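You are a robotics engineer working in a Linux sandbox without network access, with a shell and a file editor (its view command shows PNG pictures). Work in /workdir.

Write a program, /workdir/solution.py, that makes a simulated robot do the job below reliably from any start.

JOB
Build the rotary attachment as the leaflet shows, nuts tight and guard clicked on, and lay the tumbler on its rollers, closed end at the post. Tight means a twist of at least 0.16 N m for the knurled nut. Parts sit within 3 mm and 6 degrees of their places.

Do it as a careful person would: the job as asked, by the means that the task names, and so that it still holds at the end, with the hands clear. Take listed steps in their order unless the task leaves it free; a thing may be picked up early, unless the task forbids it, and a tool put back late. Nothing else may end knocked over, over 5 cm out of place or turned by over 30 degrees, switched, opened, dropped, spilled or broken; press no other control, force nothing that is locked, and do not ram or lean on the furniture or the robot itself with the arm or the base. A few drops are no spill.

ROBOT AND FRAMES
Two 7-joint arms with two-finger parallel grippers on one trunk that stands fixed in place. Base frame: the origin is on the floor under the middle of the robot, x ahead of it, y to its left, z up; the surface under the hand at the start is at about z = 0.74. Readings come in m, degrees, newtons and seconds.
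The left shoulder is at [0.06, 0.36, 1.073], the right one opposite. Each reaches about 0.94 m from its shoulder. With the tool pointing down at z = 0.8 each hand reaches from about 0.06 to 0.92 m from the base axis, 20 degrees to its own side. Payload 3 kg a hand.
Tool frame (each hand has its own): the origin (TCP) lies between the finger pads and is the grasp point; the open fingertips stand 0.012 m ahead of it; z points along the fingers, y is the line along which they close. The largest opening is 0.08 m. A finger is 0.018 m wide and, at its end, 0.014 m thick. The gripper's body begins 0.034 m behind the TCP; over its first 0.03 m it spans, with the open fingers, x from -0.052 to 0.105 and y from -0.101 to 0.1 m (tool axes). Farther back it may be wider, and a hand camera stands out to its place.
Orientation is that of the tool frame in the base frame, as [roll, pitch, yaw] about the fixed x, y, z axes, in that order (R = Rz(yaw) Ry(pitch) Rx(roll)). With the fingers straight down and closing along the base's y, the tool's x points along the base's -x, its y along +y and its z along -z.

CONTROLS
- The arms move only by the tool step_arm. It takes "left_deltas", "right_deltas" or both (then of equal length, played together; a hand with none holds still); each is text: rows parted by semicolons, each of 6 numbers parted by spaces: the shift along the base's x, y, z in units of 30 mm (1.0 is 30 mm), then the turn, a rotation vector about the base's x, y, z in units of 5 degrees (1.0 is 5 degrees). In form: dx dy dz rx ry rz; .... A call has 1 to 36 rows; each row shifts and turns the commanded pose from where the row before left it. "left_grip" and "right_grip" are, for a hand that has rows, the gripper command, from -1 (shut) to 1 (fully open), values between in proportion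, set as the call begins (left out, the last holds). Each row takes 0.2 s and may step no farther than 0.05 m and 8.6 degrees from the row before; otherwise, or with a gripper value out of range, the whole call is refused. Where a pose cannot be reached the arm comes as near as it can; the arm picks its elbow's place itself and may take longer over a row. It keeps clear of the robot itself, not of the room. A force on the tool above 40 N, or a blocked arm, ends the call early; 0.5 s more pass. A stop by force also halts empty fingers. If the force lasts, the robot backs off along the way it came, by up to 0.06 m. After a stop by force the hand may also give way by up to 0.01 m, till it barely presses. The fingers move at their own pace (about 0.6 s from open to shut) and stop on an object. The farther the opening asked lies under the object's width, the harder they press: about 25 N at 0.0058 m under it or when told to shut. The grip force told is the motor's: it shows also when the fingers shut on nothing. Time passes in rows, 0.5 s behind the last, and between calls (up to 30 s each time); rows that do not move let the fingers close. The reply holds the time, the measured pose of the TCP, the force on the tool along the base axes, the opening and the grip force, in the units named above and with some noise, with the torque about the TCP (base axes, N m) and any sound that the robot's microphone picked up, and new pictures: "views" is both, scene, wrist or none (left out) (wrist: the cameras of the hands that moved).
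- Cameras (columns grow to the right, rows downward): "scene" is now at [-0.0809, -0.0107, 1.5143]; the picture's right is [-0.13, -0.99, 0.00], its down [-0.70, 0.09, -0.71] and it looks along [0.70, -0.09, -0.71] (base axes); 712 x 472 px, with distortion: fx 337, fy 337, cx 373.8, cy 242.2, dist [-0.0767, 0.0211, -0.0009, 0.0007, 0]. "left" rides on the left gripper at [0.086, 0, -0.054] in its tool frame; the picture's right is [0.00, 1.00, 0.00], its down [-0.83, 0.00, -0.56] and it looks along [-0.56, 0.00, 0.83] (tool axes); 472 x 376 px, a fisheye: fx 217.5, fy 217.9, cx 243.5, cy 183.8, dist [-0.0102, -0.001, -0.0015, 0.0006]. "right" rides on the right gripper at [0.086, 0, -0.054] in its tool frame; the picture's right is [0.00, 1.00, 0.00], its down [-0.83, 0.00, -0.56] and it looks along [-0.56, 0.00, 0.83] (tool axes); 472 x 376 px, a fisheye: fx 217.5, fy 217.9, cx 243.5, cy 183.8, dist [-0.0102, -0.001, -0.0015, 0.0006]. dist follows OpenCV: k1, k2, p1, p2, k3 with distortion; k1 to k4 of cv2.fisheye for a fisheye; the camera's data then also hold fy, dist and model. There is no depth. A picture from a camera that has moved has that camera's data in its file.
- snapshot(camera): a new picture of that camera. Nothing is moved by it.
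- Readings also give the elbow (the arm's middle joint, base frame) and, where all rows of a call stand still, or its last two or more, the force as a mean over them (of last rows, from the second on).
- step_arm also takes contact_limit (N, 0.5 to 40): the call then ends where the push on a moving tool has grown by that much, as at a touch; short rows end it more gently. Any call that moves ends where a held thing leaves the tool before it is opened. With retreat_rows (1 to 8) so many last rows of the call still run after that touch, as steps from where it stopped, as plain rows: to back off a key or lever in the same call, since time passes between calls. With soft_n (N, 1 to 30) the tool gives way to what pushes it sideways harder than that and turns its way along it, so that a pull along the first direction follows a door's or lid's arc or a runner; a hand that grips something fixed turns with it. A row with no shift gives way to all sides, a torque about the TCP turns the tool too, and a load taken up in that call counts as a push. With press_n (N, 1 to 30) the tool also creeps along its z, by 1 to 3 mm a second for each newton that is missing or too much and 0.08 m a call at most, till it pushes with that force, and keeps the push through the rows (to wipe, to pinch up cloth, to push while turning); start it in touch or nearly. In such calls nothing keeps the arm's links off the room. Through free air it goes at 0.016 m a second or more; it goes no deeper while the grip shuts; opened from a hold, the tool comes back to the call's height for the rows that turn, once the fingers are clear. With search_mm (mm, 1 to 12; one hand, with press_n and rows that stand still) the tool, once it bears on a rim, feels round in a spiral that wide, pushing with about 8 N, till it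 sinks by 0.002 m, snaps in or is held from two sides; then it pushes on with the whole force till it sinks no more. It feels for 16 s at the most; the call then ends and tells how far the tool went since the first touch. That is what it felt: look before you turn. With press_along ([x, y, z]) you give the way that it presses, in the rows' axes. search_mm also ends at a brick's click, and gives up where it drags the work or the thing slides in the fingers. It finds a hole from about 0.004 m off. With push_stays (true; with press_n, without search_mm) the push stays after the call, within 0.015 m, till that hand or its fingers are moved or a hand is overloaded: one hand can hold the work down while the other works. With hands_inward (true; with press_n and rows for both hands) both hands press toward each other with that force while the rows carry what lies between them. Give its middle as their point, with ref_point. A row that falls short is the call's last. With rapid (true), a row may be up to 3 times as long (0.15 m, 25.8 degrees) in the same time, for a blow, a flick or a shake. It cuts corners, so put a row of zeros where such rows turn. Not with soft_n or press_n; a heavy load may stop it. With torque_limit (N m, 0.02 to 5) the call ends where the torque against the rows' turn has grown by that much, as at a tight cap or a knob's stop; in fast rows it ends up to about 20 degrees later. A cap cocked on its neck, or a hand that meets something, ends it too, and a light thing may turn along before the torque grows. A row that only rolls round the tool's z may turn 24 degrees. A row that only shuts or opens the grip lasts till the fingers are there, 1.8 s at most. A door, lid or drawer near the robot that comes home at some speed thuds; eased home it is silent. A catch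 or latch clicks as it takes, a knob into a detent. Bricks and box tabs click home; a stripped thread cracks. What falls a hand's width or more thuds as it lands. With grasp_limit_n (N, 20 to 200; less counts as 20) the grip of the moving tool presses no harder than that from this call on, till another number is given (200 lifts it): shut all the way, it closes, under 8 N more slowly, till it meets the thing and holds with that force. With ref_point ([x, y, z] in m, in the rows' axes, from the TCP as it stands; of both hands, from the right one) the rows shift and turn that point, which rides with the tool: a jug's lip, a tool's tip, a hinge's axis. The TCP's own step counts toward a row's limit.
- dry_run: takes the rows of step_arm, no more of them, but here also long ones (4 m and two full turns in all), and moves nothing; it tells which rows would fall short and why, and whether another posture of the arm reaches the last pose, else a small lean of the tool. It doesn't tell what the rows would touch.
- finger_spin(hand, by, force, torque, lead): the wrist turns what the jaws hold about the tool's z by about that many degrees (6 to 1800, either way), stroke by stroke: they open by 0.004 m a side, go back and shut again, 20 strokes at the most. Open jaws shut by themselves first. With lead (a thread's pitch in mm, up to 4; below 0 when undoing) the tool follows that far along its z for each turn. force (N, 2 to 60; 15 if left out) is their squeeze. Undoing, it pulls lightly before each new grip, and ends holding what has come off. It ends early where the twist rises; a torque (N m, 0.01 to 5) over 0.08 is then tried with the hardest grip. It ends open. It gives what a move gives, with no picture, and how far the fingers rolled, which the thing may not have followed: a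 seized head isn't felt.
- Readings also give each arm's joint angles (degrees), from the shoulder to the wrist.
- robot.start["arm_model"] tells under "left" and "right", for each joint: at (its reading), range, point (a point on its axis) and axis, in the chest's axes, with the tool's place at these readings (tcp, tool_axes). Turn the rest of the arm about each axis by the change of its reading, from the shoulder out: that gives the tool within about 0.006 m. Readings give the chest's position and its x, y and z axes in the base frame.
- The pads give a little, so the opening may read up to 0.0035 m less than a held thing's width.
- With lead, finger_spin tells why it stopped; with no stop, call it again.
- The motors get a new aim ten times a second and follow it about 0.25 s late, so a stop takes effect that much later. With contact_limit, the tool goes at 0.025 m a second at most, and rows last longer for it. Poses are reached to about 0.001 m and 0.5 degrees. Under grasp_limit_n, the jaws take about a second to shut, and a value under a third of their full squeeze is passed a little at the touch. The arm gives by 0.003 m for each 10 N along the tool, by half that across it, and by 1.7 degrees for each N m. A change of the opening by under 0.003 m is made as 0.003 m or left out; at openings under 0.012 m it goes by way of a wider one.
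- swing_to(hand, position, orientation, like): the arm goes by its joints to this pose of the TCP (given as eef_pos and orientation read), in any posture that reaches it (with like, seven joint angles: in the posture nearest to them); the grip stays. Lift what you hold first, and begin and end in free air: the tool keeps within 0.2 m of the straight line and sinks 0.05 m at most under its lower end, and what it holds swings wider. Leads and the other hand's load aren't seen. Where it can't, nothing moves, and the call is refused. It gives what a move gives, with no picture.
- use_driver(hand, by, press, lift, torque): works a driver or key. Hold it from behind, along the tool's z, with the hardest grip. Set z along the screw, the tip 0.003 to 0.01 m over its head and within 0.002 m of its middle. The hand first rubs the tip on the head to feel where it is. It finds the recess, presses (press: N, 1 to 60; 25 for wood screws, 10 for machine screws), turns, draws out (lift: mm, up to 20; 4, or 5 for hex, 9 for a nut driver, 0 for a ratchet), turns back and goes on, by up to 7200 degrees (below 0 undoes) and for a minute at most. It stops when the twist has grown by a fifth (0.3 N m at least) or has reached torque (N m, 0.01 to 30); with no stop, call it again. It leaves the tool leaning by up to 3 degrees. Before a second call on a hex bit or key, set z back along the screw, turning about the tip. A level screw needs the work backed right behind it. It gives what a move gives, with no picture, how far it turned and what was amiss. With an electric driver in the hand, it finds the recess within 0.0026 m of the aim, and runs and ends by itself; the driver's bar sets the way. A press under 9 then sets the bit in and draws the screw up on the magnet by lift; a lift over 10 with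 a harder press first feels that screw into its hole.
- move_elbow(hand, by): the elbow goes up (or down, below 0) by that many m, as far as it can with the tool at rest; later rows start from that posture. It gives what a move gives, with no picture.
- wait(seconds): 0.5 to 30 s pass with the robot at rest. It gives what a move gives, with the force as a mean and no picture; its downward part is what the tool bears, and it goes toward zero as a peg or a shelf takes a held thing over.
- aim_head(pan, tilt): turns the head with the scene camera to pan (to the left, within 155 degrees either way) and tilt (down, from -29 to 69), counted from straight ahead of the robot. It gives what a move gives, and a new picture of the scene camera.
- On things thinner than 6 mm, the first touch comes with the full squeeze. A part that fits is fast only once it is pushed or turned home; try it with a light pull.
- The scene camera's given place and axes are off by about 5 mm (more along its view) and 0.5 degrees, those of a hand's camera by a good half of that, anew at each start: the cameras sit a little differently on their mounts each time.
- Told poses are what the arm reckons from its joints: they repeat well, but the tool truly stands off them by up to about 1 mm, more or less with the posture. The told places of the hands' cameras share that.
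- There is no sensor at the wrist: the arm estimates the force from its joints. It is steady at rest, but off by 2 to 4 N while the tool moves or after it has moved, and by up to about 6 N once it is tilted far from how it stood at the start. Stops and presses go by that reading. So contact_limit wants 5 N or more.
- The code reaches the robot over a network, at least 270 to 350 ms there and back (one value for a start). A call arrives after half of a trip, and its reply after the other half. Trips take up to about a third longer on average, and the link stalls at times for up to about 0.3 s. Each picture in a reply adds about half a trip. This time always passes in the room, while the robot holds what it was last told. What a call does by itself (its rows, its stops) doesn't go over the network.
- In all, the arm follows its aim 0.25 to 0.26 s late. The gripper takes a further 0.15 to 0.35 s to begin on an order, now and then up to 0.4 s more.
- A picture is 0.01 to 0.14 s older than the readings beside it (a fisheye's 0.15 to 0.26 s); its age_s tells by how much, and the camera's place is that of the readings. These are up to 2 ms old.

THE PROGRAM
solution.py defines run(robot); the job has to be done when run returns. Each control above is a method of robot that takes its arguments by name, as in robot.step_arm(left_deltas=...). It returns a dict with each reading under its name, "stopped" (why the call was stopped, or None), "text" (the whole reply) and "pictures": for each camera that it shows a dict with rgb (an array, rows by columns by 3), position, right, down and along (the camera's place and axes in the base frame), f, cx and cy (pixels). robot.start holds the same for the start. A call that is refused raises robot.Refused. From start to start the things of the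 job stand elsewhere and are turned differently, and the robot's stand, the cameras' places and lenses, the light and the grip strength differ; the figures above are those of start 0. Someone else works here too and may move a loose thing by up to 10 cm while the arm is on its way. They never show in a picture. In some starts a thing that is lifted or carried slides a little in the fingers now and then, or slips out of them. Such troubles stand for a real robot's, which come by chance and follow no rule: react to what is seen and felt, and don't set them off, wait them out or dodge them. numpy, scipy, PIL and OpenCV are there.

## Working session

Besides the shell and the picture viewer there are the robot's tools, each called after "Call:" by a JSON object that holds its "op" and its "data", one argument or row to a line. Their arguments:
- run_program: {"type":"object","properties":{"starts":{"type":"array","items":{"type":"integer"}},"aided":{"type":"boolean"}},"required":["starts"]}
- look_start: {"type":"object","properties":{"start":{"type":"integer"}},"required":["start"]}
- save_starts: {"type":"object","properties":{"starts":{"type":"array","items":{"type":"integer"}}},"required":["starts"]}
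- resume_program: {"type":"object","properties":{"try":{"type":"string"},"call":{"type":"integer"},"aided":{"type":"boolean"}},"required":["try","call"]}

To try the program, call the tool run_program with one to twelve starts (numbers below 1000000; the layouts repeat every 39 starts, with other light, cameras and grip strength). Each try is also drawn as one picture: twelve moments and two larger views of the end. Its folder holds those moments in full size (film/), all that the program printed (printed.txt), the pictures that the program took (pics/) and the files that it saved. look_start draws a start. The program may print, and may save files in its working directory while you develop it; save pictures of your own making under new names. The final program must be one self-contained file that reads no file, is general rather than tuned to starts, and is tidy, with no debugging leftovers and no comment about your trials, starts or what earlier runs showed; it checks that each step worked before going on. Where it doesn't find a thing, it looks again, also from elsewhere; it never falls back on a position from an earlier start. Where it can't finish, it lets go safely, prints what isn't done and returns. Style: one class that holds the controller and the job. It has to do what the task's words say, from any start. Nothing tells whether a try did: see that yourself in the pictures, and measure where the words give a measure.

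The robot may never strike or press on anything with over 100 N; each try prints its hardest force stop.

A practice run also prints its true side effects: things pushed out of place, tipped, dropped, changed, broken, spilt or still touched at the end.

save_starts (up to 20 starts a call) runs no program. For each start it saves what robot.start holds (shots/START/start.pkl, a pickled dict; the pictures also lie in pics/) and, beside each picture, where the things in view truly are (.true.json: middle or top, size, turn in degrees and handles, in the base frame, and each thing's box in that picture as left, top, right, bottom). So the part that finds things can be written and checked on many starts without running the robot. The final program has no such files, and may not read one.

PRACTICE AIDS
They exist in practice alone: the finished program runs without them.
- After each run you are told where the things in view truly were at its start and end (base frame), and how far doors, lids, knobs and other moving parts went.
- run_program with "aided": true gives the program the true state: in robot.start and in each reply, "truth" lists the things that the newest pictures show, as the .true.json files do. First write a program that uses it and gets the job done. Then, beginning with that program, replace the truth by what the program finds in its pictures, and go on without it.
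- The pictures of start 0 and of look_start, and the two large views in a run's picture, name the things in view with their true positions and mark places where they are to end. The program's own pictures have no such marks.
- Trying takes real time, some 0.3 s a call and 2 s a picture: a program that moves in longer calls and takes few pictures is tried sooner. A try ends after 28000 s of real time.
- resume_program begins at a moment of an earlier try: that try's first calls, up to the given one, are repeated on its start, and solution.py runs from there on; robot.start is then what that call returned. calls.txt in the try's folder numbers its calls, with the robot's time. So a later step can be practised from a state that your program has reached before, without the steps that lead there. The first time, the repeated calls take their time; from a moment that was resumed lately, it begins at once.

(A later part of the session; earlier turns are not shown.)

```bash
cd /workdir; cat parts/c_*.py
```

```text
# ------------------------------------------------------------------------------------------ vision

# Mean and spread of log(red / green), log(blue / green) and log brightness, against the hand's grey.
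COLOURS = {
    'blue': ((-0.30, 0.54, -0.25), (0.14, 0.20, 0.7)), 'brass': ((0.31, -0.40, -0.3), (0.14, 0.19, 0.75)),
    'red': ((1.0, 0.06, -0.2), (0.45, 0.16, 0.7)), 'yellow': ((0.16, -1.0, 0.0), (0.14, 0.42, 0.7)),
    'green': ((-0.72, -0.40, -0.35), (0.32, 0.22, 0.7)), 'black': ((0.02, 0.01, -1.3), (0.14, 0.14, 0.7)),
    'dark': ((0.2, -0.1, -1.6), (0.7, 0.5, 0.7)), 'white': ((0.005, -0.04, 0.55), (0.06, 0.065, 0.6)),
    'steel': ((-0.02, 0.03, 0.15), (0.08, 0.14, 0.6)), 'mirror': ((-0.07, 0.07, -0.15), (0.1, 0.12, 0.45)),
    'table': ((-0.11, 0.085, 0.3), (0.06, 0.065, 0.7)), 'bench': ((-0.34, -0.15, 0.2), (0.1, 0.08, 0.7)),
}
STUFFS = list(COLOURS)
RESTING = (20 * MM, 20 * MM, 0.05 * MM, 0.0005, 0.0005, 0.4)
ASKEW = (20 * MM, 20 * MM, 4 * MM, 0.3, 0.3, 0.4)
MOUNTING = (4 * MM, 4 * MM, 5 * MM, 0.008, 0.008, 0.008)
ARM_ERROR = (0.6 * MM, 0.6 * MM, 0.6 * MM, 0.0015, 0.0015, 0.0015)
PAD_BACK, PAD_TIP, PAD_THICK = -8, 9, 10
CONVINCING, CERTAIN = 0.5, 0.6


def lens_of(picture):
    return Record(f=np.array([picture['f'], picture['fy']]), centre=np.array([picture['cx'], picture['cy']]),
                  k=np.array(picture['dist'], float))


def bend(lens, off_axis):
    """The fisheye's ratio of the radius in the picture to the angle from its axis."""
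    a2, k = np.minimum(off_axis * off_axis, 2.5), lens.k
    return 1 + a2 * (k[0] + a2 * (k[1] + a2 * (k[2] + a2 * k[3])))


def camera_of(picture, tool):
    """A hand camera: its place on the tool as told, and the error of that, which calibration finds."""
    u, _, v = np.linalg.svd(np.array([picture['right'], picture['down'], picture['along']], float).T)
    return Record(mount=inverse(tool) @ frame(picture['position'], u @ v), error=np.eye(4))


def eye_of(view):
    return view.tool @ view.camera.mount @ view.camera.error


def project(view, points):
    eye = eye_of(view)
    q = (points - eye[:3, 3]) @ eye[:3, :3]
    r = np.hypot(q[..., 0], q[..., 1]) + 1e-12
    off_axis = np.arctan2(r, q[..., 2])
    return q[..., :2] * (off_axis * bend(view.lens, off_axis) / r)[..., None] * view.lens.f + view.lens.centre


def rays_of(view, pixels):
    flat = (pixels - view.lens.centre) / view.lens.f
    radius = np.linalg.norm(flat, axis=-1, keepdims=True) + 1e-12
    off_axis = radius
    for _ in range(3):
        off_axis = radius / bend(view.lens, off_axis)
    return np.concatenate([flat / radius * np.sin(off_axis), np.cos(off_axis)], -1) @ eye_of(view)[:3, :3].T


def sample(image, pixels):
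    """Bilinear values of an image at pixel positions of any shape; zero outside it."""
    flat = np.asarray(pixels, np.float32).reshape(-1, 2)
    size = len(flat)
    flat = np.concatenate([flat, np.zeros((256 - size % 256, 2), np.float32)]).reshape(-1, 256, 2)
    values = cv2.remap(image, flat, None, cv2.INTER_LINEAR, borderMode=cv2.BORDER_CONSTANT)
    return values.reshape((-1,) + image.shape[2:])[:size].reshape(np.shape(pixels)[:-1] + image.shape[2:])


def view_of(picture, camera, tool, opening):
    """A hand camera's picture made ready for use. Its lowest rows show the hand, which gives the grey."""
    rgb = np.asarray(picture['rgb'], np.float32)
    height, width = rgb.shape[:2]
    lens = lens_of(picture)
    grey = np.median(rgb[-30:-5, width // 3:2 * width // 3].reshape(-1, 3), 0)
    even = cv2.GaussianBlur(rgb / np.maximum(grey, 5), (0, 0), 0.7)
    logs = np.log(even + 0.1)
    tone = np.stack([logs[..., 0] - logs[..., 1], logs[..., 2] - logs[..., 1], np.log(even.mean(2) + 0.1)])
    inside = cv2.erode((cv2.medianBlur(rgb.max(2), 5) > 0.08 * grey.mean()).astype(np.uint8), np.ones((3, 3)))
    field = np.zeros((height, width), np.uint8)
    cv2.fillConvexPoly(field, cv2.convexHull(cv2.findNonZero(inside)), 1)
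    field = cv2.erode(field, np.ones((11, 11)), borderValue=0)
    field[int(lens.centre[1] + 0.60 * lens.f[1]):] = 0
    return Record(lens=lens, camera=camera, tool=tool, error=np.eye(4), opening=opening,
                  shade=np.sqrt(even), tone=tone, field=field.astype(np.float32), likeness={}, floor=None)


def likeness(view, stuff):
    """How much each pixel looks like a stuff, from 0 to 1."""
    if stuff not in view.likeness:
        mean, spread = (np.array(v, np.float32)[:, None, None] for v in COLOURS[stuff])
        far = (((view.tone - mean) / spread) ** 2).sum(0)
        view.likeness[stuff] = 1 / (1 + (far / 1.8) ** 3)
    return view.likeness[stuff]


def covered(view, placed, margin):
    """The pixels that (shape, pose) pairs cover, widened by some pixels."""
    mask = np.zeros(view.field.shape, np.uint8)
    for shape, pose in placed:
        for solid in shape:
            pixels = project(view, carry(pose, skin([solid], max(solid.half.max() / 4, 3 * MM))))
            pixels = pixels[np.linalg.norm(pixels - view.lens.centre, axis=1) < 1.6 * view.lens.f[0]]
            if len(pixels) > 2:
                cv2.fillConvexPoly(mask, cv2.convexHull(np.round(pixels).astype(np.int32)), 1)
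    return cv2.dilate(mask, np.ones((2 * margin + 1,) * 2)).astype(np.float32)


def open_field(view):
    """The pixels that show the room and not the hand."""
    return view.field * (1 - covered(view, [(fingers(view.opening, 2), view.tool)], 3))


def outline(view, thing, others):
    """The edges of a thing that a view should show: points, pixels, normals and the stuff on both sides."""
    eye, pose = eye_of(view)[:3, 3], thing.pose
    pixel = np.linalg.norm(middle(thing) - eye) / view.lens.f[0]
    points, tangents = creases(thing.kind.shape, carry(inverse(pose), eye), 2.2 * pixel)
    points, tangents = carry(pose, points), tangents @ pose[:3, :3].T
    pixels = project(view, points)
    keep = sample(view.field, pixels) > 0.99
    if keep.sum() < 8:
        return None
    points, tangents, pixels = points[keep], tangents[keep], pixels[keep]
    runs = (project(view, points + 0.1 * pixel * tangents) - pixels) * 10
    normals = unit(runs)[:, ::-1] * [-1, 1]
    placed = [(thing.kind.shape, pose), (fingers(view.opening, 1.5), view.tool)]
    solids = gather(placed + [(other.kind.shape, other.pose) for other in others if other is not thing])
    index, distance, face = cast(solids, eye, rays_of(view, np.vstack([pixels - 0.1 * normals, pixels + 0.1 * normals])))
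    stuff = np.where(index >= 0, solids.stuff[index], 'table').reshape(2, -1)
    owner = np.where(index >= 0, solids.owner[index], -1).reshape(2, -1)
    distance, face = distance.reshape(2, -1), face.reshape(2, -1, 3)
    near = distance.argmin(0), np.arange(len(points))
    grazing = np.abs((face[near] * unit(points - eye)).sum(1)) < 0.3
    keep = np.abs(distance[near] - np.linalg.norm(points - eye, axis=1)) < np.where(grazing, 12 * MM, 1.5 * MM)
    keep &= (owner == 0).any(0)
    keep &= (stuff[0] != stuff[1]) | ((face[0] * face[1]).sum(1) < 0.7) | (np.ptp(distance, axis=0) > 3 * MM)
    keep &= (owner[near] != 1) & ~((stuff == 'hand').any(0) & (stuff == 'black').any(0))
    if keep.sum() < 8:
        return None
    stuff[stuff == 'hand'] = 'black'
    faint = (stuff[0] == stuff[1]) | np.isin(stuff, ('mirror', 'table')).all(0)
    weights = np.minimum(1, np.linalg.norm(runs, axis=1)) * np.where(faint, 0.3, 1)
    return Record(points=points[keep], pixels=pixels[keep], normals=normals[keep], stuff=stuff[:, keep],
                  own=(owner == 0)[:, keep], weights=weights[keep])


def edge_offsets(view, edges, span):
    """How far along its normal each expected edge lies in the picture, and how well it fits there."""
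    steps = np.arange(-math.ceil(span) - 2, math.ceil(span) + 2.1, 0.5)
    lines = edges.pixels[:, None] + steps[:, None] * edges.normals[:, None]
    shade = sample(view.shade, lines)
    slope = np.linalg.norm(shade[:, 5:-3] - shade[:, 3:-5], axis=2)
    drop = np.zeros((2,) + slope.shape, np.float32)
    inner = np.zeros_like(drop)
    for stuff in np.unique(edges.stuff):
        like = sample(likeness(view, stuff), lines)
        for side, (here, there) in enumerate(((like[:, :-8], like[:, 8:]), (like[:, 8:], like[:, :-8]))):
            rows = edges.stuff[side] == stuff
            drop[side, rows], inner[side, rows] = (here - there)[rows], here[rows]
    border = edges.stuff[0] != edges.stuff[1]
    own = (inner * edges.own[..., None]).max(0)
    colour = np.where(border[:, None], (0.3 + 0.7 * np.clip(1.5 * drop.max(0), 0, 1)) * (0.3 + 0.7 * own), 0.6 * inner.min(0))
    steps = steps[4:-4]
    crest = (slope >= np.roll(slope, 1, 1)) & (slope >= np.roll(slope, -1, 1))
    crest[:, [0, -1]] = False
    merit = crest * colour * slope / (slope + 0.025)
    best = (merit * (0.4 + slope) * np.exp(-0.5 * (steps / span) ** 2)).argmax(1).clip(1, len(steps) - 2)
    rows = np.arange(len(best))
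    a, b, c = (slope[rows, best + i] for i in (-1, 0, 1))
    return steps[best] + 0.25 * np.clip((a - c) / np.minimum(a - 2 * b + c, -1e-6), -1, 1), merit[rows, best]


def pad_edges(view):
    """The outer edges of the finger pads, which tie a camera to its tool."""
    back, tip, thick, half = PAD_BACK, PAD_TIP, PAD_THICK, 8.8
    lines = np.array([[(-half, thick, back), (half, thick, back)], [(half, thick, back), (half, thick, tip)],
                      [(half, thick, tip), (half, 1, tip)]]) * MM + view.opening / 2 * Y
    lines = carry(view.tool, np.vstack([lines, lines[:, ::-1] * [1, -1, 1]]))
    runs = np.repeat(lines[:, 1] - lines[:, 0], 8, 0)
    points = np.repeat(lines[:, 0], 8, 0) + np.tile(np.linspace(0.15, 0.85, 8), 6)[:, None] * runs
    pixels = project(view, points)
    normals = unit(project(view, points + 0.01 * runs) - pixels)[:, ::-1] * [-1, 1]
    return Record(points=points, pixels=pixels, normals=normals, stuff=np.repeat([['black'], ['table']], 48, 1),
                  own=np.repeat([[True], [False]], 48, 1), weights=np.ones(48))


def nudge(step):
    return frame(step[:3], cv2.Rodrigues(step[3:])[0])


def fit(things, views, others, spreads, spans=(6, 4, 2.5, 1.5), axes=np.eye(3), cameras=()):
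    """Moves things until their edges lie on the pictures'; given cameras move on their mounts, and the arms a little.

    Each thing is held to its first pose by six spreads (shifts and turns along the given axes).
    Afterwards it has a quality from 0 to 1 and the number of edge points that were in view.
    """
    bodies = [*things, *cameras, *(views if cameras else ())]
    slots = {id(body): slice(6 * i, 6 * i + 6) for i, body in enumerate(bodies)}
    spreads = list(spreads) + [MOUNTING] * len(cameras)
    stiffness = 1 / np.concatenate(spreads + [ARM_ERROR] * (len(bodies) - len(spreads))) ** 2
    drift = np.zeros(len(stiffness))
    for body in bodies[len(things):]:
        drift[slots[id(body)]] = np.r_[body.error[:3, 3], rotvec(body.error[:3, :3])]
    for span in spans:
        rows = []
        for thing, view in itertools.product(things + [None] * bool(cameras), views):
            edges = outline(view, thing, others) if thing else pad_edges(view)
            if edges is None:
                continue
            offset, merit = edge_offsets(view, edges, span)
            nudged = project(view, edges.points + 1e-5 * np.eye(3)[:, None]) - edges.pixels
            pull = (nudged * edges.normals).sum(2).T / 1e-5
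            movers = [(thing, frame(middle(thing), axes), 1), (view, view.tool, -1)] if thing else []
            table = np.zeros((len(offset), len(drift)))
            for body, origin, sign in movers + [(view.camera, eye_of(view), -1)]:
                if id(body) in slots:
                    lever = np.cross(edges.points - origin[:3, 3], pull)
                    table[:, slots[id(body)]] = sign * np.hstack([pull @ origin[:3, :3], lever @ origin[:3, :3]])
            rows.append((table, offset, merit, edges.weights, np.full(len(offset), id(thing))))
        if not rows:
            for thing in things:
                thing.quality, thing.support = 0, 0
            return
        table, offset, merit, share, owner = map(np.concatenate, zip(*rows))
        step = np.zeros(len(drift))
        for width in (span, span / 2, span / 3):
            weight = share * merit / (1 + ((offset - table @ step) / width) ** 2) / max(1, span / 2) ** 2
            normal = table.T @ (table * weight[:, None]) + np.diag(stiffness)
            step = np.linalg.solve(normal, table.T @ (weight * offset) - stiffness * drift)
        drift += step
        match = np.minimum(1, merit / 0.4) * np.exp(-0.5 * ((offset - table @ step) / 1.1) ** 2)
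        for thing in things:
            origin, mine = frame(middle(thing), axes), owner == id(thing)
            thing.pose = origin @ nudge(step[slots[id(thing)]]) @ inverse(origin) @ thing.pose
            thing.support = share[mine].sum()
            thing.quality = (share * match)[mine].sum() / (thing.support + 6)
        for body in bodies[len(things):]:
            body.error = body.error @ nudge(step[slots[id(body)]])
        for view in views if cameras else ():
            view.tool = view.tool @ nudge(step[slots[id(view)]])


def scan(kind, up, views, known, area, table_top=None):
    """Yields likely poses, best first, of a thing that rests with the given axis up inside ((x0, x1), (y0, y1))."""
    cell = 2 * MM if kind.radius < 0.1 else 3 * MM
    model = resting(kind, up, 0, (0, 0, 0)) if kind.sign is kind.shape else np.eye(4)
    half = int((kind.radius if kind.radius < 0.2 else 0.22) / cell) + 5
    ticks = np.arange(-half, half + 1) * cell
    heights, stuffs = from_above(kind.sign, model, ticks, ticks)
    stuff = kind.stuff if (stuffs == kind.stuff).any() else stuffs[half, half]
    core = (stuffs == stuff).astype(np.float32)
    rim = widened(core, 4) - widened(core, 1)
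    pattern = core / core.sum() - 0.9 * rim / rim.sum()
    levels = [np.median(heights[core > 0]) - 2 * MM]
    if all(solid.stuff in (stuff, 'dark') for solid in kind.sign):
        depths = from_above(kind.sign, frame(turn=rot(X, 180)) @ model, ticks, -ticks)[0]
        levels.append(2 * MM - np.median(depths[core > 0]))
    floor = np.stack(np.meshgrid(np.arange(*area[0], cell), np.arange(*area[1], cell), [TABLE], indexing='ij'), -1)[:, :, 0]
    for flat in known:
        if flat.kind in (BASE, TRAY):
            slab = flat.kind.sign[0]
            floor[gap([slab], carry(inverse(flat.pose), floor) + slab.pose[2, 3] * Z) < 0, 2] += slab.pose[2, 3] + slab.half[2]
    grid = floor + np.array(levels)[:, None, None, None] * Z
    votes, weights = np.full(floor.shape[:2], 0.0), np.full(floor.shape[:2], 0.05)
    for view in views:
        taken = covered(view, [(t.kind.shape, t.pose) for t in known if t.kind not in (BASE, TRAY, CRADLE)], 1)
        pixels = project(view, grid)
        weight = sample(open_field(view) * (1 - taken), pixels).min(0)
        weight *= (0.25 / np.linalg.norm(grid[0] - eye_of(view)[:3, 3], axis=2)) ** 2
        votes += weight * sample(likeness(view, stuff), pixels).min(0)
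        weights += weight
    evidence = ((votes / weights) ** 2).astype(np.float32)
    steps = 1 if kind.round and abs(up[2]) > 0.9 else int(np.clip(kind.radius / (1.2 * MM), 16, 90))
    best, yaws = np.full(evidence.shape, -1, np.float32), np.zeros(evidence.shape)
    for yaw in np.arange(steps) * 360 / steps:
        kernel = cv2.warpAffine(pattern, cv2.getRotationMatrix2D((half, half), yaw, 1), pattern.shape)
        score = cv2.filter2D(evidence, -1, kernel, borderType=cv2.BORDER_CONSTANT)
        yaws[score > best] = yaw
        best = np.maximum(best, score)
    if table_top is not None:
        best[~under(table_top, floor)] = -1
    lowest = max(0.06, 0.3 * best.max())
    while best.max() > lowest:
        i, j = np.unravel_index(best.argmax(), best.shape)
        pose = frame(floor[i, j], rot(Z, yaws[i, j])) @ model
        yield pose
        corners = (carry(pose, skin(kind.sign, 8 * MM))[:, 1::-1] - floor[0, 0, 1::-1]) / cell
        cv2.fillConvexPoly(best, cv2.convexHull(np.round(corners).astype(np.int32)), -1)
        cv2.circle(best, (int(j), int(i)), int(0.016 / cell), -1, -1)
```

```bash
cd /workdir; cat parts/d_*.py
```

```text
# ----------------------------------------------------------------------------- reach and clearance

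DOWN = np.diag([-1.0, 1.0, -1.0])
REACH = 0.709
AREA = ((0.42, 1.04), (-0.54, 0.58))
MAP_CORNER, MAP_SIZE = np.array([0.3, -0.7]), (850, 1450)
PAD_CENTRE = 3 * MM
PUT_SPARE = 6 * MM


def pointing(yaw, lean):
    """A tool orientation: straight down with the camera toward the robot, leaned forward, then turned."""
    return rot(Z, yaw) @ rot(Y, -lean) @ DOWN


def posture(hand, tools):
    """For tool poses: the wrist centres, their distance from the shoulder and the last joint's angle."""
    shoulder = np.array([0.06, 0.36 * HANDS[hand], 1.073])
    along = tools[..., :3, 2]
    flange = tools[..., :3, 3] - 0.21 * along
    backward = unit(shoulder - flange)
    forearm = backward + 0.5 * Z
    offset = unit(forearm - (forearm * along).sum(-1, keepdims=True) * along)
    wrist = flange + 0.088 * offset
    roll = np.degrees(np.arctan2((offset * tools[..., :3, 1]).sum(-1), (offset * tools[..., :3, 0]).sum(-1)))
    return wrist, np.linalg.norm(wrist - shoulder, axis=-1), (roll * HANDS[hand] + 225) % 360 - 225


def blend(hand, a, b, pace=0.045):
    """Poses that ease from a to b, at most a pace apart, turning the way round that the last joint allows."""
    tilts, yaws = [], []
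    for pose in (a, b):
        tilt = swing(-Z, pose[:3, 2])
        upright = tilt.T @ pose[:3, :3]
        yaw = math.degrees(math.atan2(-upright[0, 1], upright[1, 1]))
        heading = math.degrees(math.atan2(pose[1, 3] - 0.36 * HANDS[hand], pose[0, 3] - 0.06))
        expected = heading + posture(hand, pose)[2] * HANDS[hand]
        tilts.append(rotvec(tilt))
        yaws.append(expected + (yaw - expected + 180) % 360 - 180)
    turn = math.hypot(yaws[1] - yaws[0], math.degrees(np.linalg.norm(tilts[1] - tilts[0])))
    count = math.ceil(1.5 * max(np.linalg.norm(b[:3, 3] - a[:3, 3]) / pace, turn / 8, 0.1))
    times = np.arange(1, count + 1) / count
    return [frame(a[:3, 3] + t * (b[:3, 3] - a[:3, 3]),
                  cv2.Rodrigues(tilts[0] + t * (tilts[1] - tilts[0]))[0] @ rot(Z, yaws[0] + t * (yaws[1] - yaws[0])) @ DOWN)
            for t in times * times * (3 - 2 * times)]


def way_out(tool):
    """The direction nearest to straight up in which the pads slide along what they hold."""
    return unit(Z - tool[2, 1] * tool[:3, 1])


def widened(heights, radius):
    return cv2.dilate(heights, cv2.getStructuringElement(cv2.MORPH_ELLIPSE, (2 * radius + 1,) * 2))


def relief_of(things, strangers=None):
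    """The height map of the table with these things on it."""
    heights = np.full(MAP_SIZE, TABLE, np.float32) if strangers is None else strangers.copy()
    for thing in things:
        key = np.round(thing.pose, 4).tobytes()
        if getattr(thing, 'relief', (None,))[0] != key:
            points = (carry(thing.pose, thing.kind.skin)[:, :2] - MAP_CORNER) / MM
            low = np.clip(points.min(0).astype(int), 0, np.array(MAP_SIZE) - 1)
            high = np.clip(points.max(0).astype(int) + 2, low + 1, MAP_SIZE)
            xs, ys = (MAP_CORNER[i] + np.arange(low[i], high[i]) * MM for i in (0, 1))
            thing.relief = key, low, from_above(thing.kind.shape, thing.pose, xs, ys)[0]
        _, (i, j), relief = thing.relief
        patch = heights[i:i + relief.shape[0], j:j + relief.shape[1]]
        np.maximum(patch, relief, out=patch)
    return heights


def terrain(things, strangers):
    """That height map, widened by several margins, with the reach and the spare opening that plans may use."""
    heights = relief_of(things, strangers)
    near = widened(heights, 5)
    clear = widened(near, 7)
    return Record(bare=heights, close=widened(heights, 2), near=near, clear=clear, far=cv2.dilate(clear, np.ones((85, 85))),
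                  slack=0, spare=10 * MM)


def tight(ground):
    """The same ground with the least margins that will do."""
    return ground if ground.slack else Record(**{**vars(ground), 'close': ground.bare, 'near': ground.close, 'slack': 1, 'spare': 4.5 * MM})


def levelled(kind, pose):
    """The nearest pose in which a thing has one of its resting sides down."""
    up = pose[2, :3]
    if kind.round and abs(up[2]) < 0.7:
        rest = unit(up * [1, 1, 0])
    else:
        rest = np.eye(3)[np.abs(up).argmax()] * np.sign(up[np.abs(up).argmax()])
    return turned(pose, swing(pose[:3, :3] @ rest, Z), carry(pose, kind.middle))


def settled(kind, pose, heights, eye):
    """A pose slid along the line of sight until the thing bears on a height map."""
    points = carry(pose, kind.skin)
    floor = np.min([under(heights, points + 2 * MM * side) for side in (X, -X, Y, -Y)], 0)
    rises = floor - points[:, 2]
    rise = rises[rises < 12 * MM].max(initial=TABLE - points[:, 2].min())
    sight = carry(pose, kind.middle) - eye
    return shifted(pose, rise * sight / sight[2])


def under(layer, points):
    """The values of a map under points."""
    i = np.clip((points[..., 0] - MAP_CORNER[0]) / MM + 0.5, 0, MAP_SIZE[0] - 1).astype(np.int32)
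    j = np.clip((points[..., 1] - MAP_CORNER[1]) / MM + 0.5, 0, MAP_SIZE[1] - 1).astype(np.int32)
    return layer[i, j]


def headroom(heights, points):
    """How far the lowest of each set of points stands above a height map."""
    return (points[..., 2] - under(heights, points)).min(-1)


def spread_over(poses, points):
    """Points carried by each of many poses."""
    poses = np.asarray(poses, np.float32)
    return points.astype(np.float32) @ poses[:, :3, :3].transpose(0, 2, 1) + poses[:, None, :3, 3]


@lru_cache(None)
def hand_points(opening_mm):
    """Points on the fingers at an opening, and points on the rest of the hand."""
    body = np.vstack([skin(HAND_BODY[:-1], 10 * MM), skin(HAND_BODY[-1:], 18 * MM)])
    return skin(fingers(opening_mm * MM), 5.5 * MM), body[gap(HAND_BODY, body) > -MM]


def crowding(tools, opening, ground):
    """A cost for how near the hand comes to things in each tool pose; infinite where it would touch."""
    tips, body = hand_points(round(opening / MM))
    tips = spread_over(tools, tips)
    rows = np.nonzero(headroom(ground.close, tips) > (0.8 - ground.slack) * MM)[0]
    tips, body = tips[rows], spread_over(tools[rows], body)
    cost = np.full(len(tools), np.inf)
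    cost[rows] = (0.7 * (headroom(ground.near, tips) < 2 * MM) + 0.2 * (headroom(ground.clear, tips) < 2 * MM)
                  + np.clip(1 - headroom(ground.clear, body) / (12 * MM), 0, 1.5))
    cost[rows[headroom(ground.near, body) < (2.5 - 1.5 * ground.slack) * MM]] = np.inf
    return cost


def rate(hand, tools, opening, ground):
    """A cost for each tool pose; infinite where the arm cannot take it or the hand would touch something."""
    wrist, stretch, roll = posture(hand, tools)
    lean = np.degrees(np.arccos(np.clip(-tools[:, 2, 2], -1, 1)))
    able = (stretch < REACH + 4 * MM * ground.slack) & (stretch > 0.3) & (np.abs(roll + 45) < 153 + 6 * ground.slack)
    able &= (lean < 68 + 6 * ground.slack) & (headroom(ground.far, wrist[:, None]) > 0.06)
    cost = np.where(able, (lean / 30) ** 2 + (np.maximum(stretch - 0.68, 0) / 0.02) ** 2 + ((roll + 40) / 190) ** 4, np.inf)
    cost[able] += crowding(tools[able], opening, ground)
    return cost


def grasps_of(kind):
    """The ways to hold a kind of thing: tool poses in its frame, with the widths and costs."""
    if not hasattr(kind, 'grasps'):
        pad = np.array([(x, 0, z) for x in range(-7, 8, 2) for z in range(-4, 11, 2)]) * MM
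        found = []
        for (point, axis, width, cost), sign in itertools.product(kind.pinches, (1,) if len(kind.turns) > 1 else SIDES):
            tips, body = hand_points(width + 6)
            for lean, back in itertools.product(np.arange(-180, 180, 7.5), (0, 3, 6, 9)):
                along = rot(axis, lean) @ -Z
                tool = frame(np.array(point) * MM - (PAD_CENTRE + back * MM) * along,
                             np.array([np.cross(sign * axis, along), sign * axis, along]).T)
                touch = (gap(kind.shape, carry(tool, pad + width * MM / 2 * Y)) < 0.5 * MM).mean()
                if (touch > 0.14 and gap(kind.shape, carry(tool, body[body[:, 2] > -0.09])).min() > 3 * MM
                        and gap(kind.shape, carry(tool, tips)).min() > 1.5 * MM):
                    found.append((tool, width * MM, cost + back / 8 + (0.12 / touch) ** 2))
        kind.grasps = Record(**dict(zip(('tool', 'width', 'cost'), map(np.array, zip(*found)))))
    return kind.grasps


def rough_grips(hand, thing, ground, count=10):
    """The best ways to get the pads round a thing, square to its faces or not: (cost, tool pose, width)."""
    kind, points = thing.kind, carry(thing.pose, thing.kind.skin).astype(np.float32)
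    turns = [pointing(yaw, lean) @ rot(X, roll) for yaw in range(0, 360, 15) for lean in range(-60, 61, 15)
             for roll in (0, 15, -15, 30, -30)]
    centres = carry(thing.pose, np.unique([kind.middle] + [np.array(pinch[0]) * MM for pinch in kind.pinches], axis=0))
    found = []
    for centre, back in itertools.product(centres, (3 * MM, 8 * MM)):
        tools = np.array([frame(centre - back * turn[:, 2], turn) for turn in turns], np.float32)
        tools = tools[posture(hand, tools)[1] < REACH + 8 * MM]
        near = points[np.linalg.norm(points - centre, axis=1) < 0.06]
        x, y, z = np.moveaxis((near - tools[:, None, :3, 3]) @ tools[:, :3, :3] - PAD_CENTRE * Z, -1, 0)
        quarters = np.array([(np.abs(x - a) < 4.5 * MM) & (np.abs(z - b) < 4.5 * MM)
                             for a in (4.5 * MM, -4.5 * MM) for b in (4.5 * MM, -4.5 * MM)])
        faces = np.array([np.where(quarters, side * y, -1).max(2) for side in SIDES])
        high, low = faces.max(1)
        uneven = np.minimum(faces.max(1, keepdims=True) - faces, 6 * MM).sum((0, 1)) / (8 * MM)
        tools[:, :3, 3] += ((high - low) / 2)[:, None] * tools[:, :3, 1]
        widths = np.ceil((high + low) / (3 * MM)) * 3 * MM
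        for width in np.unique(widths[(widths > 8 * MM) & (widths < 0.07)]):
            rows = np.nonzero((widths == width) & (uneven < 4.5))[0]
            costs = rate(hand, tools[rows], width + 8 * MM, ground) + 2 * uneven[rows] + 4 * np.abs(tools[rows, 2, 1])
            found += [(cost, tools[row].astype(float), float(width)) for cost, row in zip(costs, rows) if cost < np.inf]
    clear = (grip for grip in sorted(found, key=lambda grip: grip[0])[:400] if gap(kind.shape, carry(
        inverse(thing.pose) @ grip[1], np.vstack(hand_points(round(grip[2] / MM) + 8)))).min() > 1.5 * MM)
    return list(itertools.islice(clear, count))


def alike(kind, pose):
    """The poses in which a thing looks the same as in this one."""
    if not kind.round:
        return pose @ kind.turns
    level = math.degrees(math.atan2(pose[2, 1], pose[2, 0])) if abs(pose[2, 2]) < 0.995 else 0
    return np.array([pose @ frame(turn=rot(Z, level + a)) for a in np.arange(0, 360, 15 if abs(pose[2, 2]) > 0.5 else 5)])


def holds(hand, kind, poses, grips, widths, spare, ground):
    """For each pose of a thing and each grip on it: the least cost and the tool pose that has it."""
    costs = np.full((len(poses), len(grips)), np.inf)
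    tools = np.zeros(costs.shape + (4, 4))
    most = 8 if not ground.slack else 12 if kind is TUMBLER else 35
    for row, pose in enumerate(poses):
        options = alike(kind, pose)[None] @ grips[:, None]
        tilt = np.degrees(np.arcsin(np.clip(np.abs(options[..., 2, 1]), 0, 1)))
        cost = np.full(tilt.shape, np.inf)
        for width in np.unique(widths):
            chosen = (widths == width)[:, None] & (tilt < most) & (options[..., 2, 2] < -0.25)
            if chosen.any():
                cost[chosen] = rate(hand, options[chosen], min(width + spare, 0.08), ground) + tilt[chosen] / 15
        costs[row], tools[row] = cost.min(1), options[np.arange(len(grips)), cost.argmin(1)]
    return costs, tools


def hold(hand, kind, pose, grip, opening, ground):
    """The best tool pose that holds a thing in this pose with this grip; None if there is none."""
    for margins in (ground, tight(ground)):
        costs, tools = holds(hand, kind, [pose], grip[None], np.array([opening]), 0, margins)
        if np.isfinite(costs[0, 0]):
            return tools[0, 0]
    return None


def free_spots(kind, up, ground, table_top, dislike, count=14):
    """Poses in which a thing can be set down on bare, level ground, in the least disliked places."""
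    upright = abs(up[2]) > 0.9
    yaws = (0,) if upright and kind.round else range(0, 180 if upright and len(kind.turns) == 2 else 360, 30)
    models = np.array([resting(kind, up, yaw, (0, 0, 0)) for yaw in yaws])
    points = spread_over(models, skin(kind.shape, 9 * MM))
    places = np.array(list(itertools.product(np.arange(0.53, 0.92, 0.012), np.arange(-0.4, 0.52, 0.012), [0])))
    places = places[under(table_top, places)]
    chosen, poses = [], []
    for place in places[np.argsort(dislike(places))]:
        if len(chosen) < count and all(np.linalg.norm(place - other) > 0.04 for other in chosen):
            floor = under(ground.bare, points + place).min(1)
            level = (under(ground.clear, points + place).max(1) < floor + MM) & (floor < TABLE + 0.015)
            level &= under(table_top, points + place).all(1)
            poses += [shifted(model, place + height * Z) for model, height in zip(models[level], floor[level])]
            chosen += [place] * int(level.any())
    return poses


def distance_from(point):
    """A dislike of places that grows with their distance from a point."""
    return lambda places: 3 * np.linalg.norm(places[..., :2] - point[:2], axis=-1)


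def grasp_costs(hand, kind, pose, spare, ground):
    """The cost of each grasp on a thing in a pose."""
    grasps = grasps_of(kind)
    return holds(hand, kind, [pose], grasps.tool, grasps.width, spare, ground)[0][0]


def leg_costs(hand, kind, known, spots, spare, ground):
    """The cost of each grasp at each spot, added to what it costs at the leg's other end; only the likeliest are tried."""
    grasps = grasps_of(kind)
    options = alike(kind, spots[0])[None] @ grasps.tool[:, None]
    steepness = np.where(np.abs(options[..., 2, 1]) < 0.14, options[..., 2, 2], 1).min(1)
    merit = np.where(steepness < -0.37, known + grasps.cost + 2 * steepness, np.inf)
    chosen = np.argsort(merit)[:min(24, np.isfinite(merit).sum())]
    costs = np.full((len(spots), len(known)), np.inf)
    if len(chosen):
        costs[:, chosen] = (known + grasps.cost)[chosen] + holds(hand, kind, spots, grasps.tool[chosen], grasps.width[chosen], spare, ground)[0]
    return costs


def floor_votes(views, things, points):
    """For each point: how many views see past it at all, and how many see table, bench, tape or anything known."""
    votes = np.zeros(points.shape[:-1] + (5,), int)
    for view in views:
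        if view.floor is None or view.floor[0] != len(things):
            floors = [likeness(view, 'table') > 0.4, likeness(view, 'bench') > 0.4, likeness(view, 'yellow') > 0.3]
            plain = np.max(floors + [covered(view, [(t.kind.shape, t.pose) for t in things], 3)], 0)
            view.floor = len(things), np.array([open_field(view), *floors, plain], np.float32)
        pixels = project(view, points)
        seen = np.stack([sample(layer, pixels) > 0.5 for layer in view.floor[1]], -1)
        votes += seen & seen[..., :1] & (np.linalg.norm(points - eye_of(view)[:3, 3], axis=-1, keepdims=True) < 0.55)
    return np.moveaxis(votes, -1, 0)


def coarse_grid():
    xs, ys = (MAP_CORNER[i] + np.arange(2, MAP_SIZE[i], 4) * MM for i in (0, 1))
    return np.stack(np.meshgrid(xs, ys, [TABLE], indexing='ij'), -1)[:, :, 0]


def full_size(layer):
    return cv2.resize(layer, MAP_SIZE[::-1], interpolation=cv2.INTER_NEAREST)


def table_outlines(views, home):
    """Two maps: the robot's own desk around y = home, up to the neighbour's tape, and where any table top is."""
    grid, maps = coarse_grid(), []
    seen, table, bench, tape, _ = floor_votes(views, [], grid)
    for bare, rim in ((table, 11), (table + bench, 3)):
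        bare = cv2.morphologyEx((bare > 0.6 * seen).astype(np.uint8), cv2.MORPH_OPEN, np.ones((5, 5)))
        top = np.zeros(bare.shape, np.uint8)
        cv2.fillConvexPoly(top, cv2.convexHull(cv2.findNonZero(bare)), 1)
        maps.append(cv2.erode(top, np.ones((rim, rim))))
    length = np.convolve((tape > 0.5 * seen).sum(0), np.ones(3) / 3, 'same') * 4 * MM
    if length.max() > 0.15:
        border = grid[0, length.argmax(), 1]
        maps[0][(grid[..., 1] - border) * (border - home) > 0] = 0
    return [full_size(layer) > 0 for layer in maps]


def carve(views, things, desk, table_top):
    """A height map of whatever else stands on the table: the space through which the views do not see past.

    Beside the robot's own desk, where other people's things stand, any doubt counts as an obstacle.
    """
    grid = coarse_grid()
    seen, *_, plain = floor_votes(views, things, grid)
    foreign = ~under(desk, grid).any(0) & under(table_top, grid)
    standing = (under(table_top, grid) & (seen > 1) & (plain == 0)) | (foreign & (plain < seen))
    standing = cv2.morphologyEx(standing.astype(np.uint8), cv2.MORPH_OPEN, np.ones((3, 3))) > 0
    heights = np.full(standing.shape, TABLE, np.float32)
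    for level in np.arange(1, 20) * 0.01:
        heights[standing] = TABLE + level
        seen, *_, plain = floor_votes(views, things, grid[standing] + level * Z)
        standing[standing] = ((seen > 0) & (plain == 0)) | (foreign[standing] & ((level < 0.045) | (plain < 0.5 * seen)))
    return full_size(heights)
```

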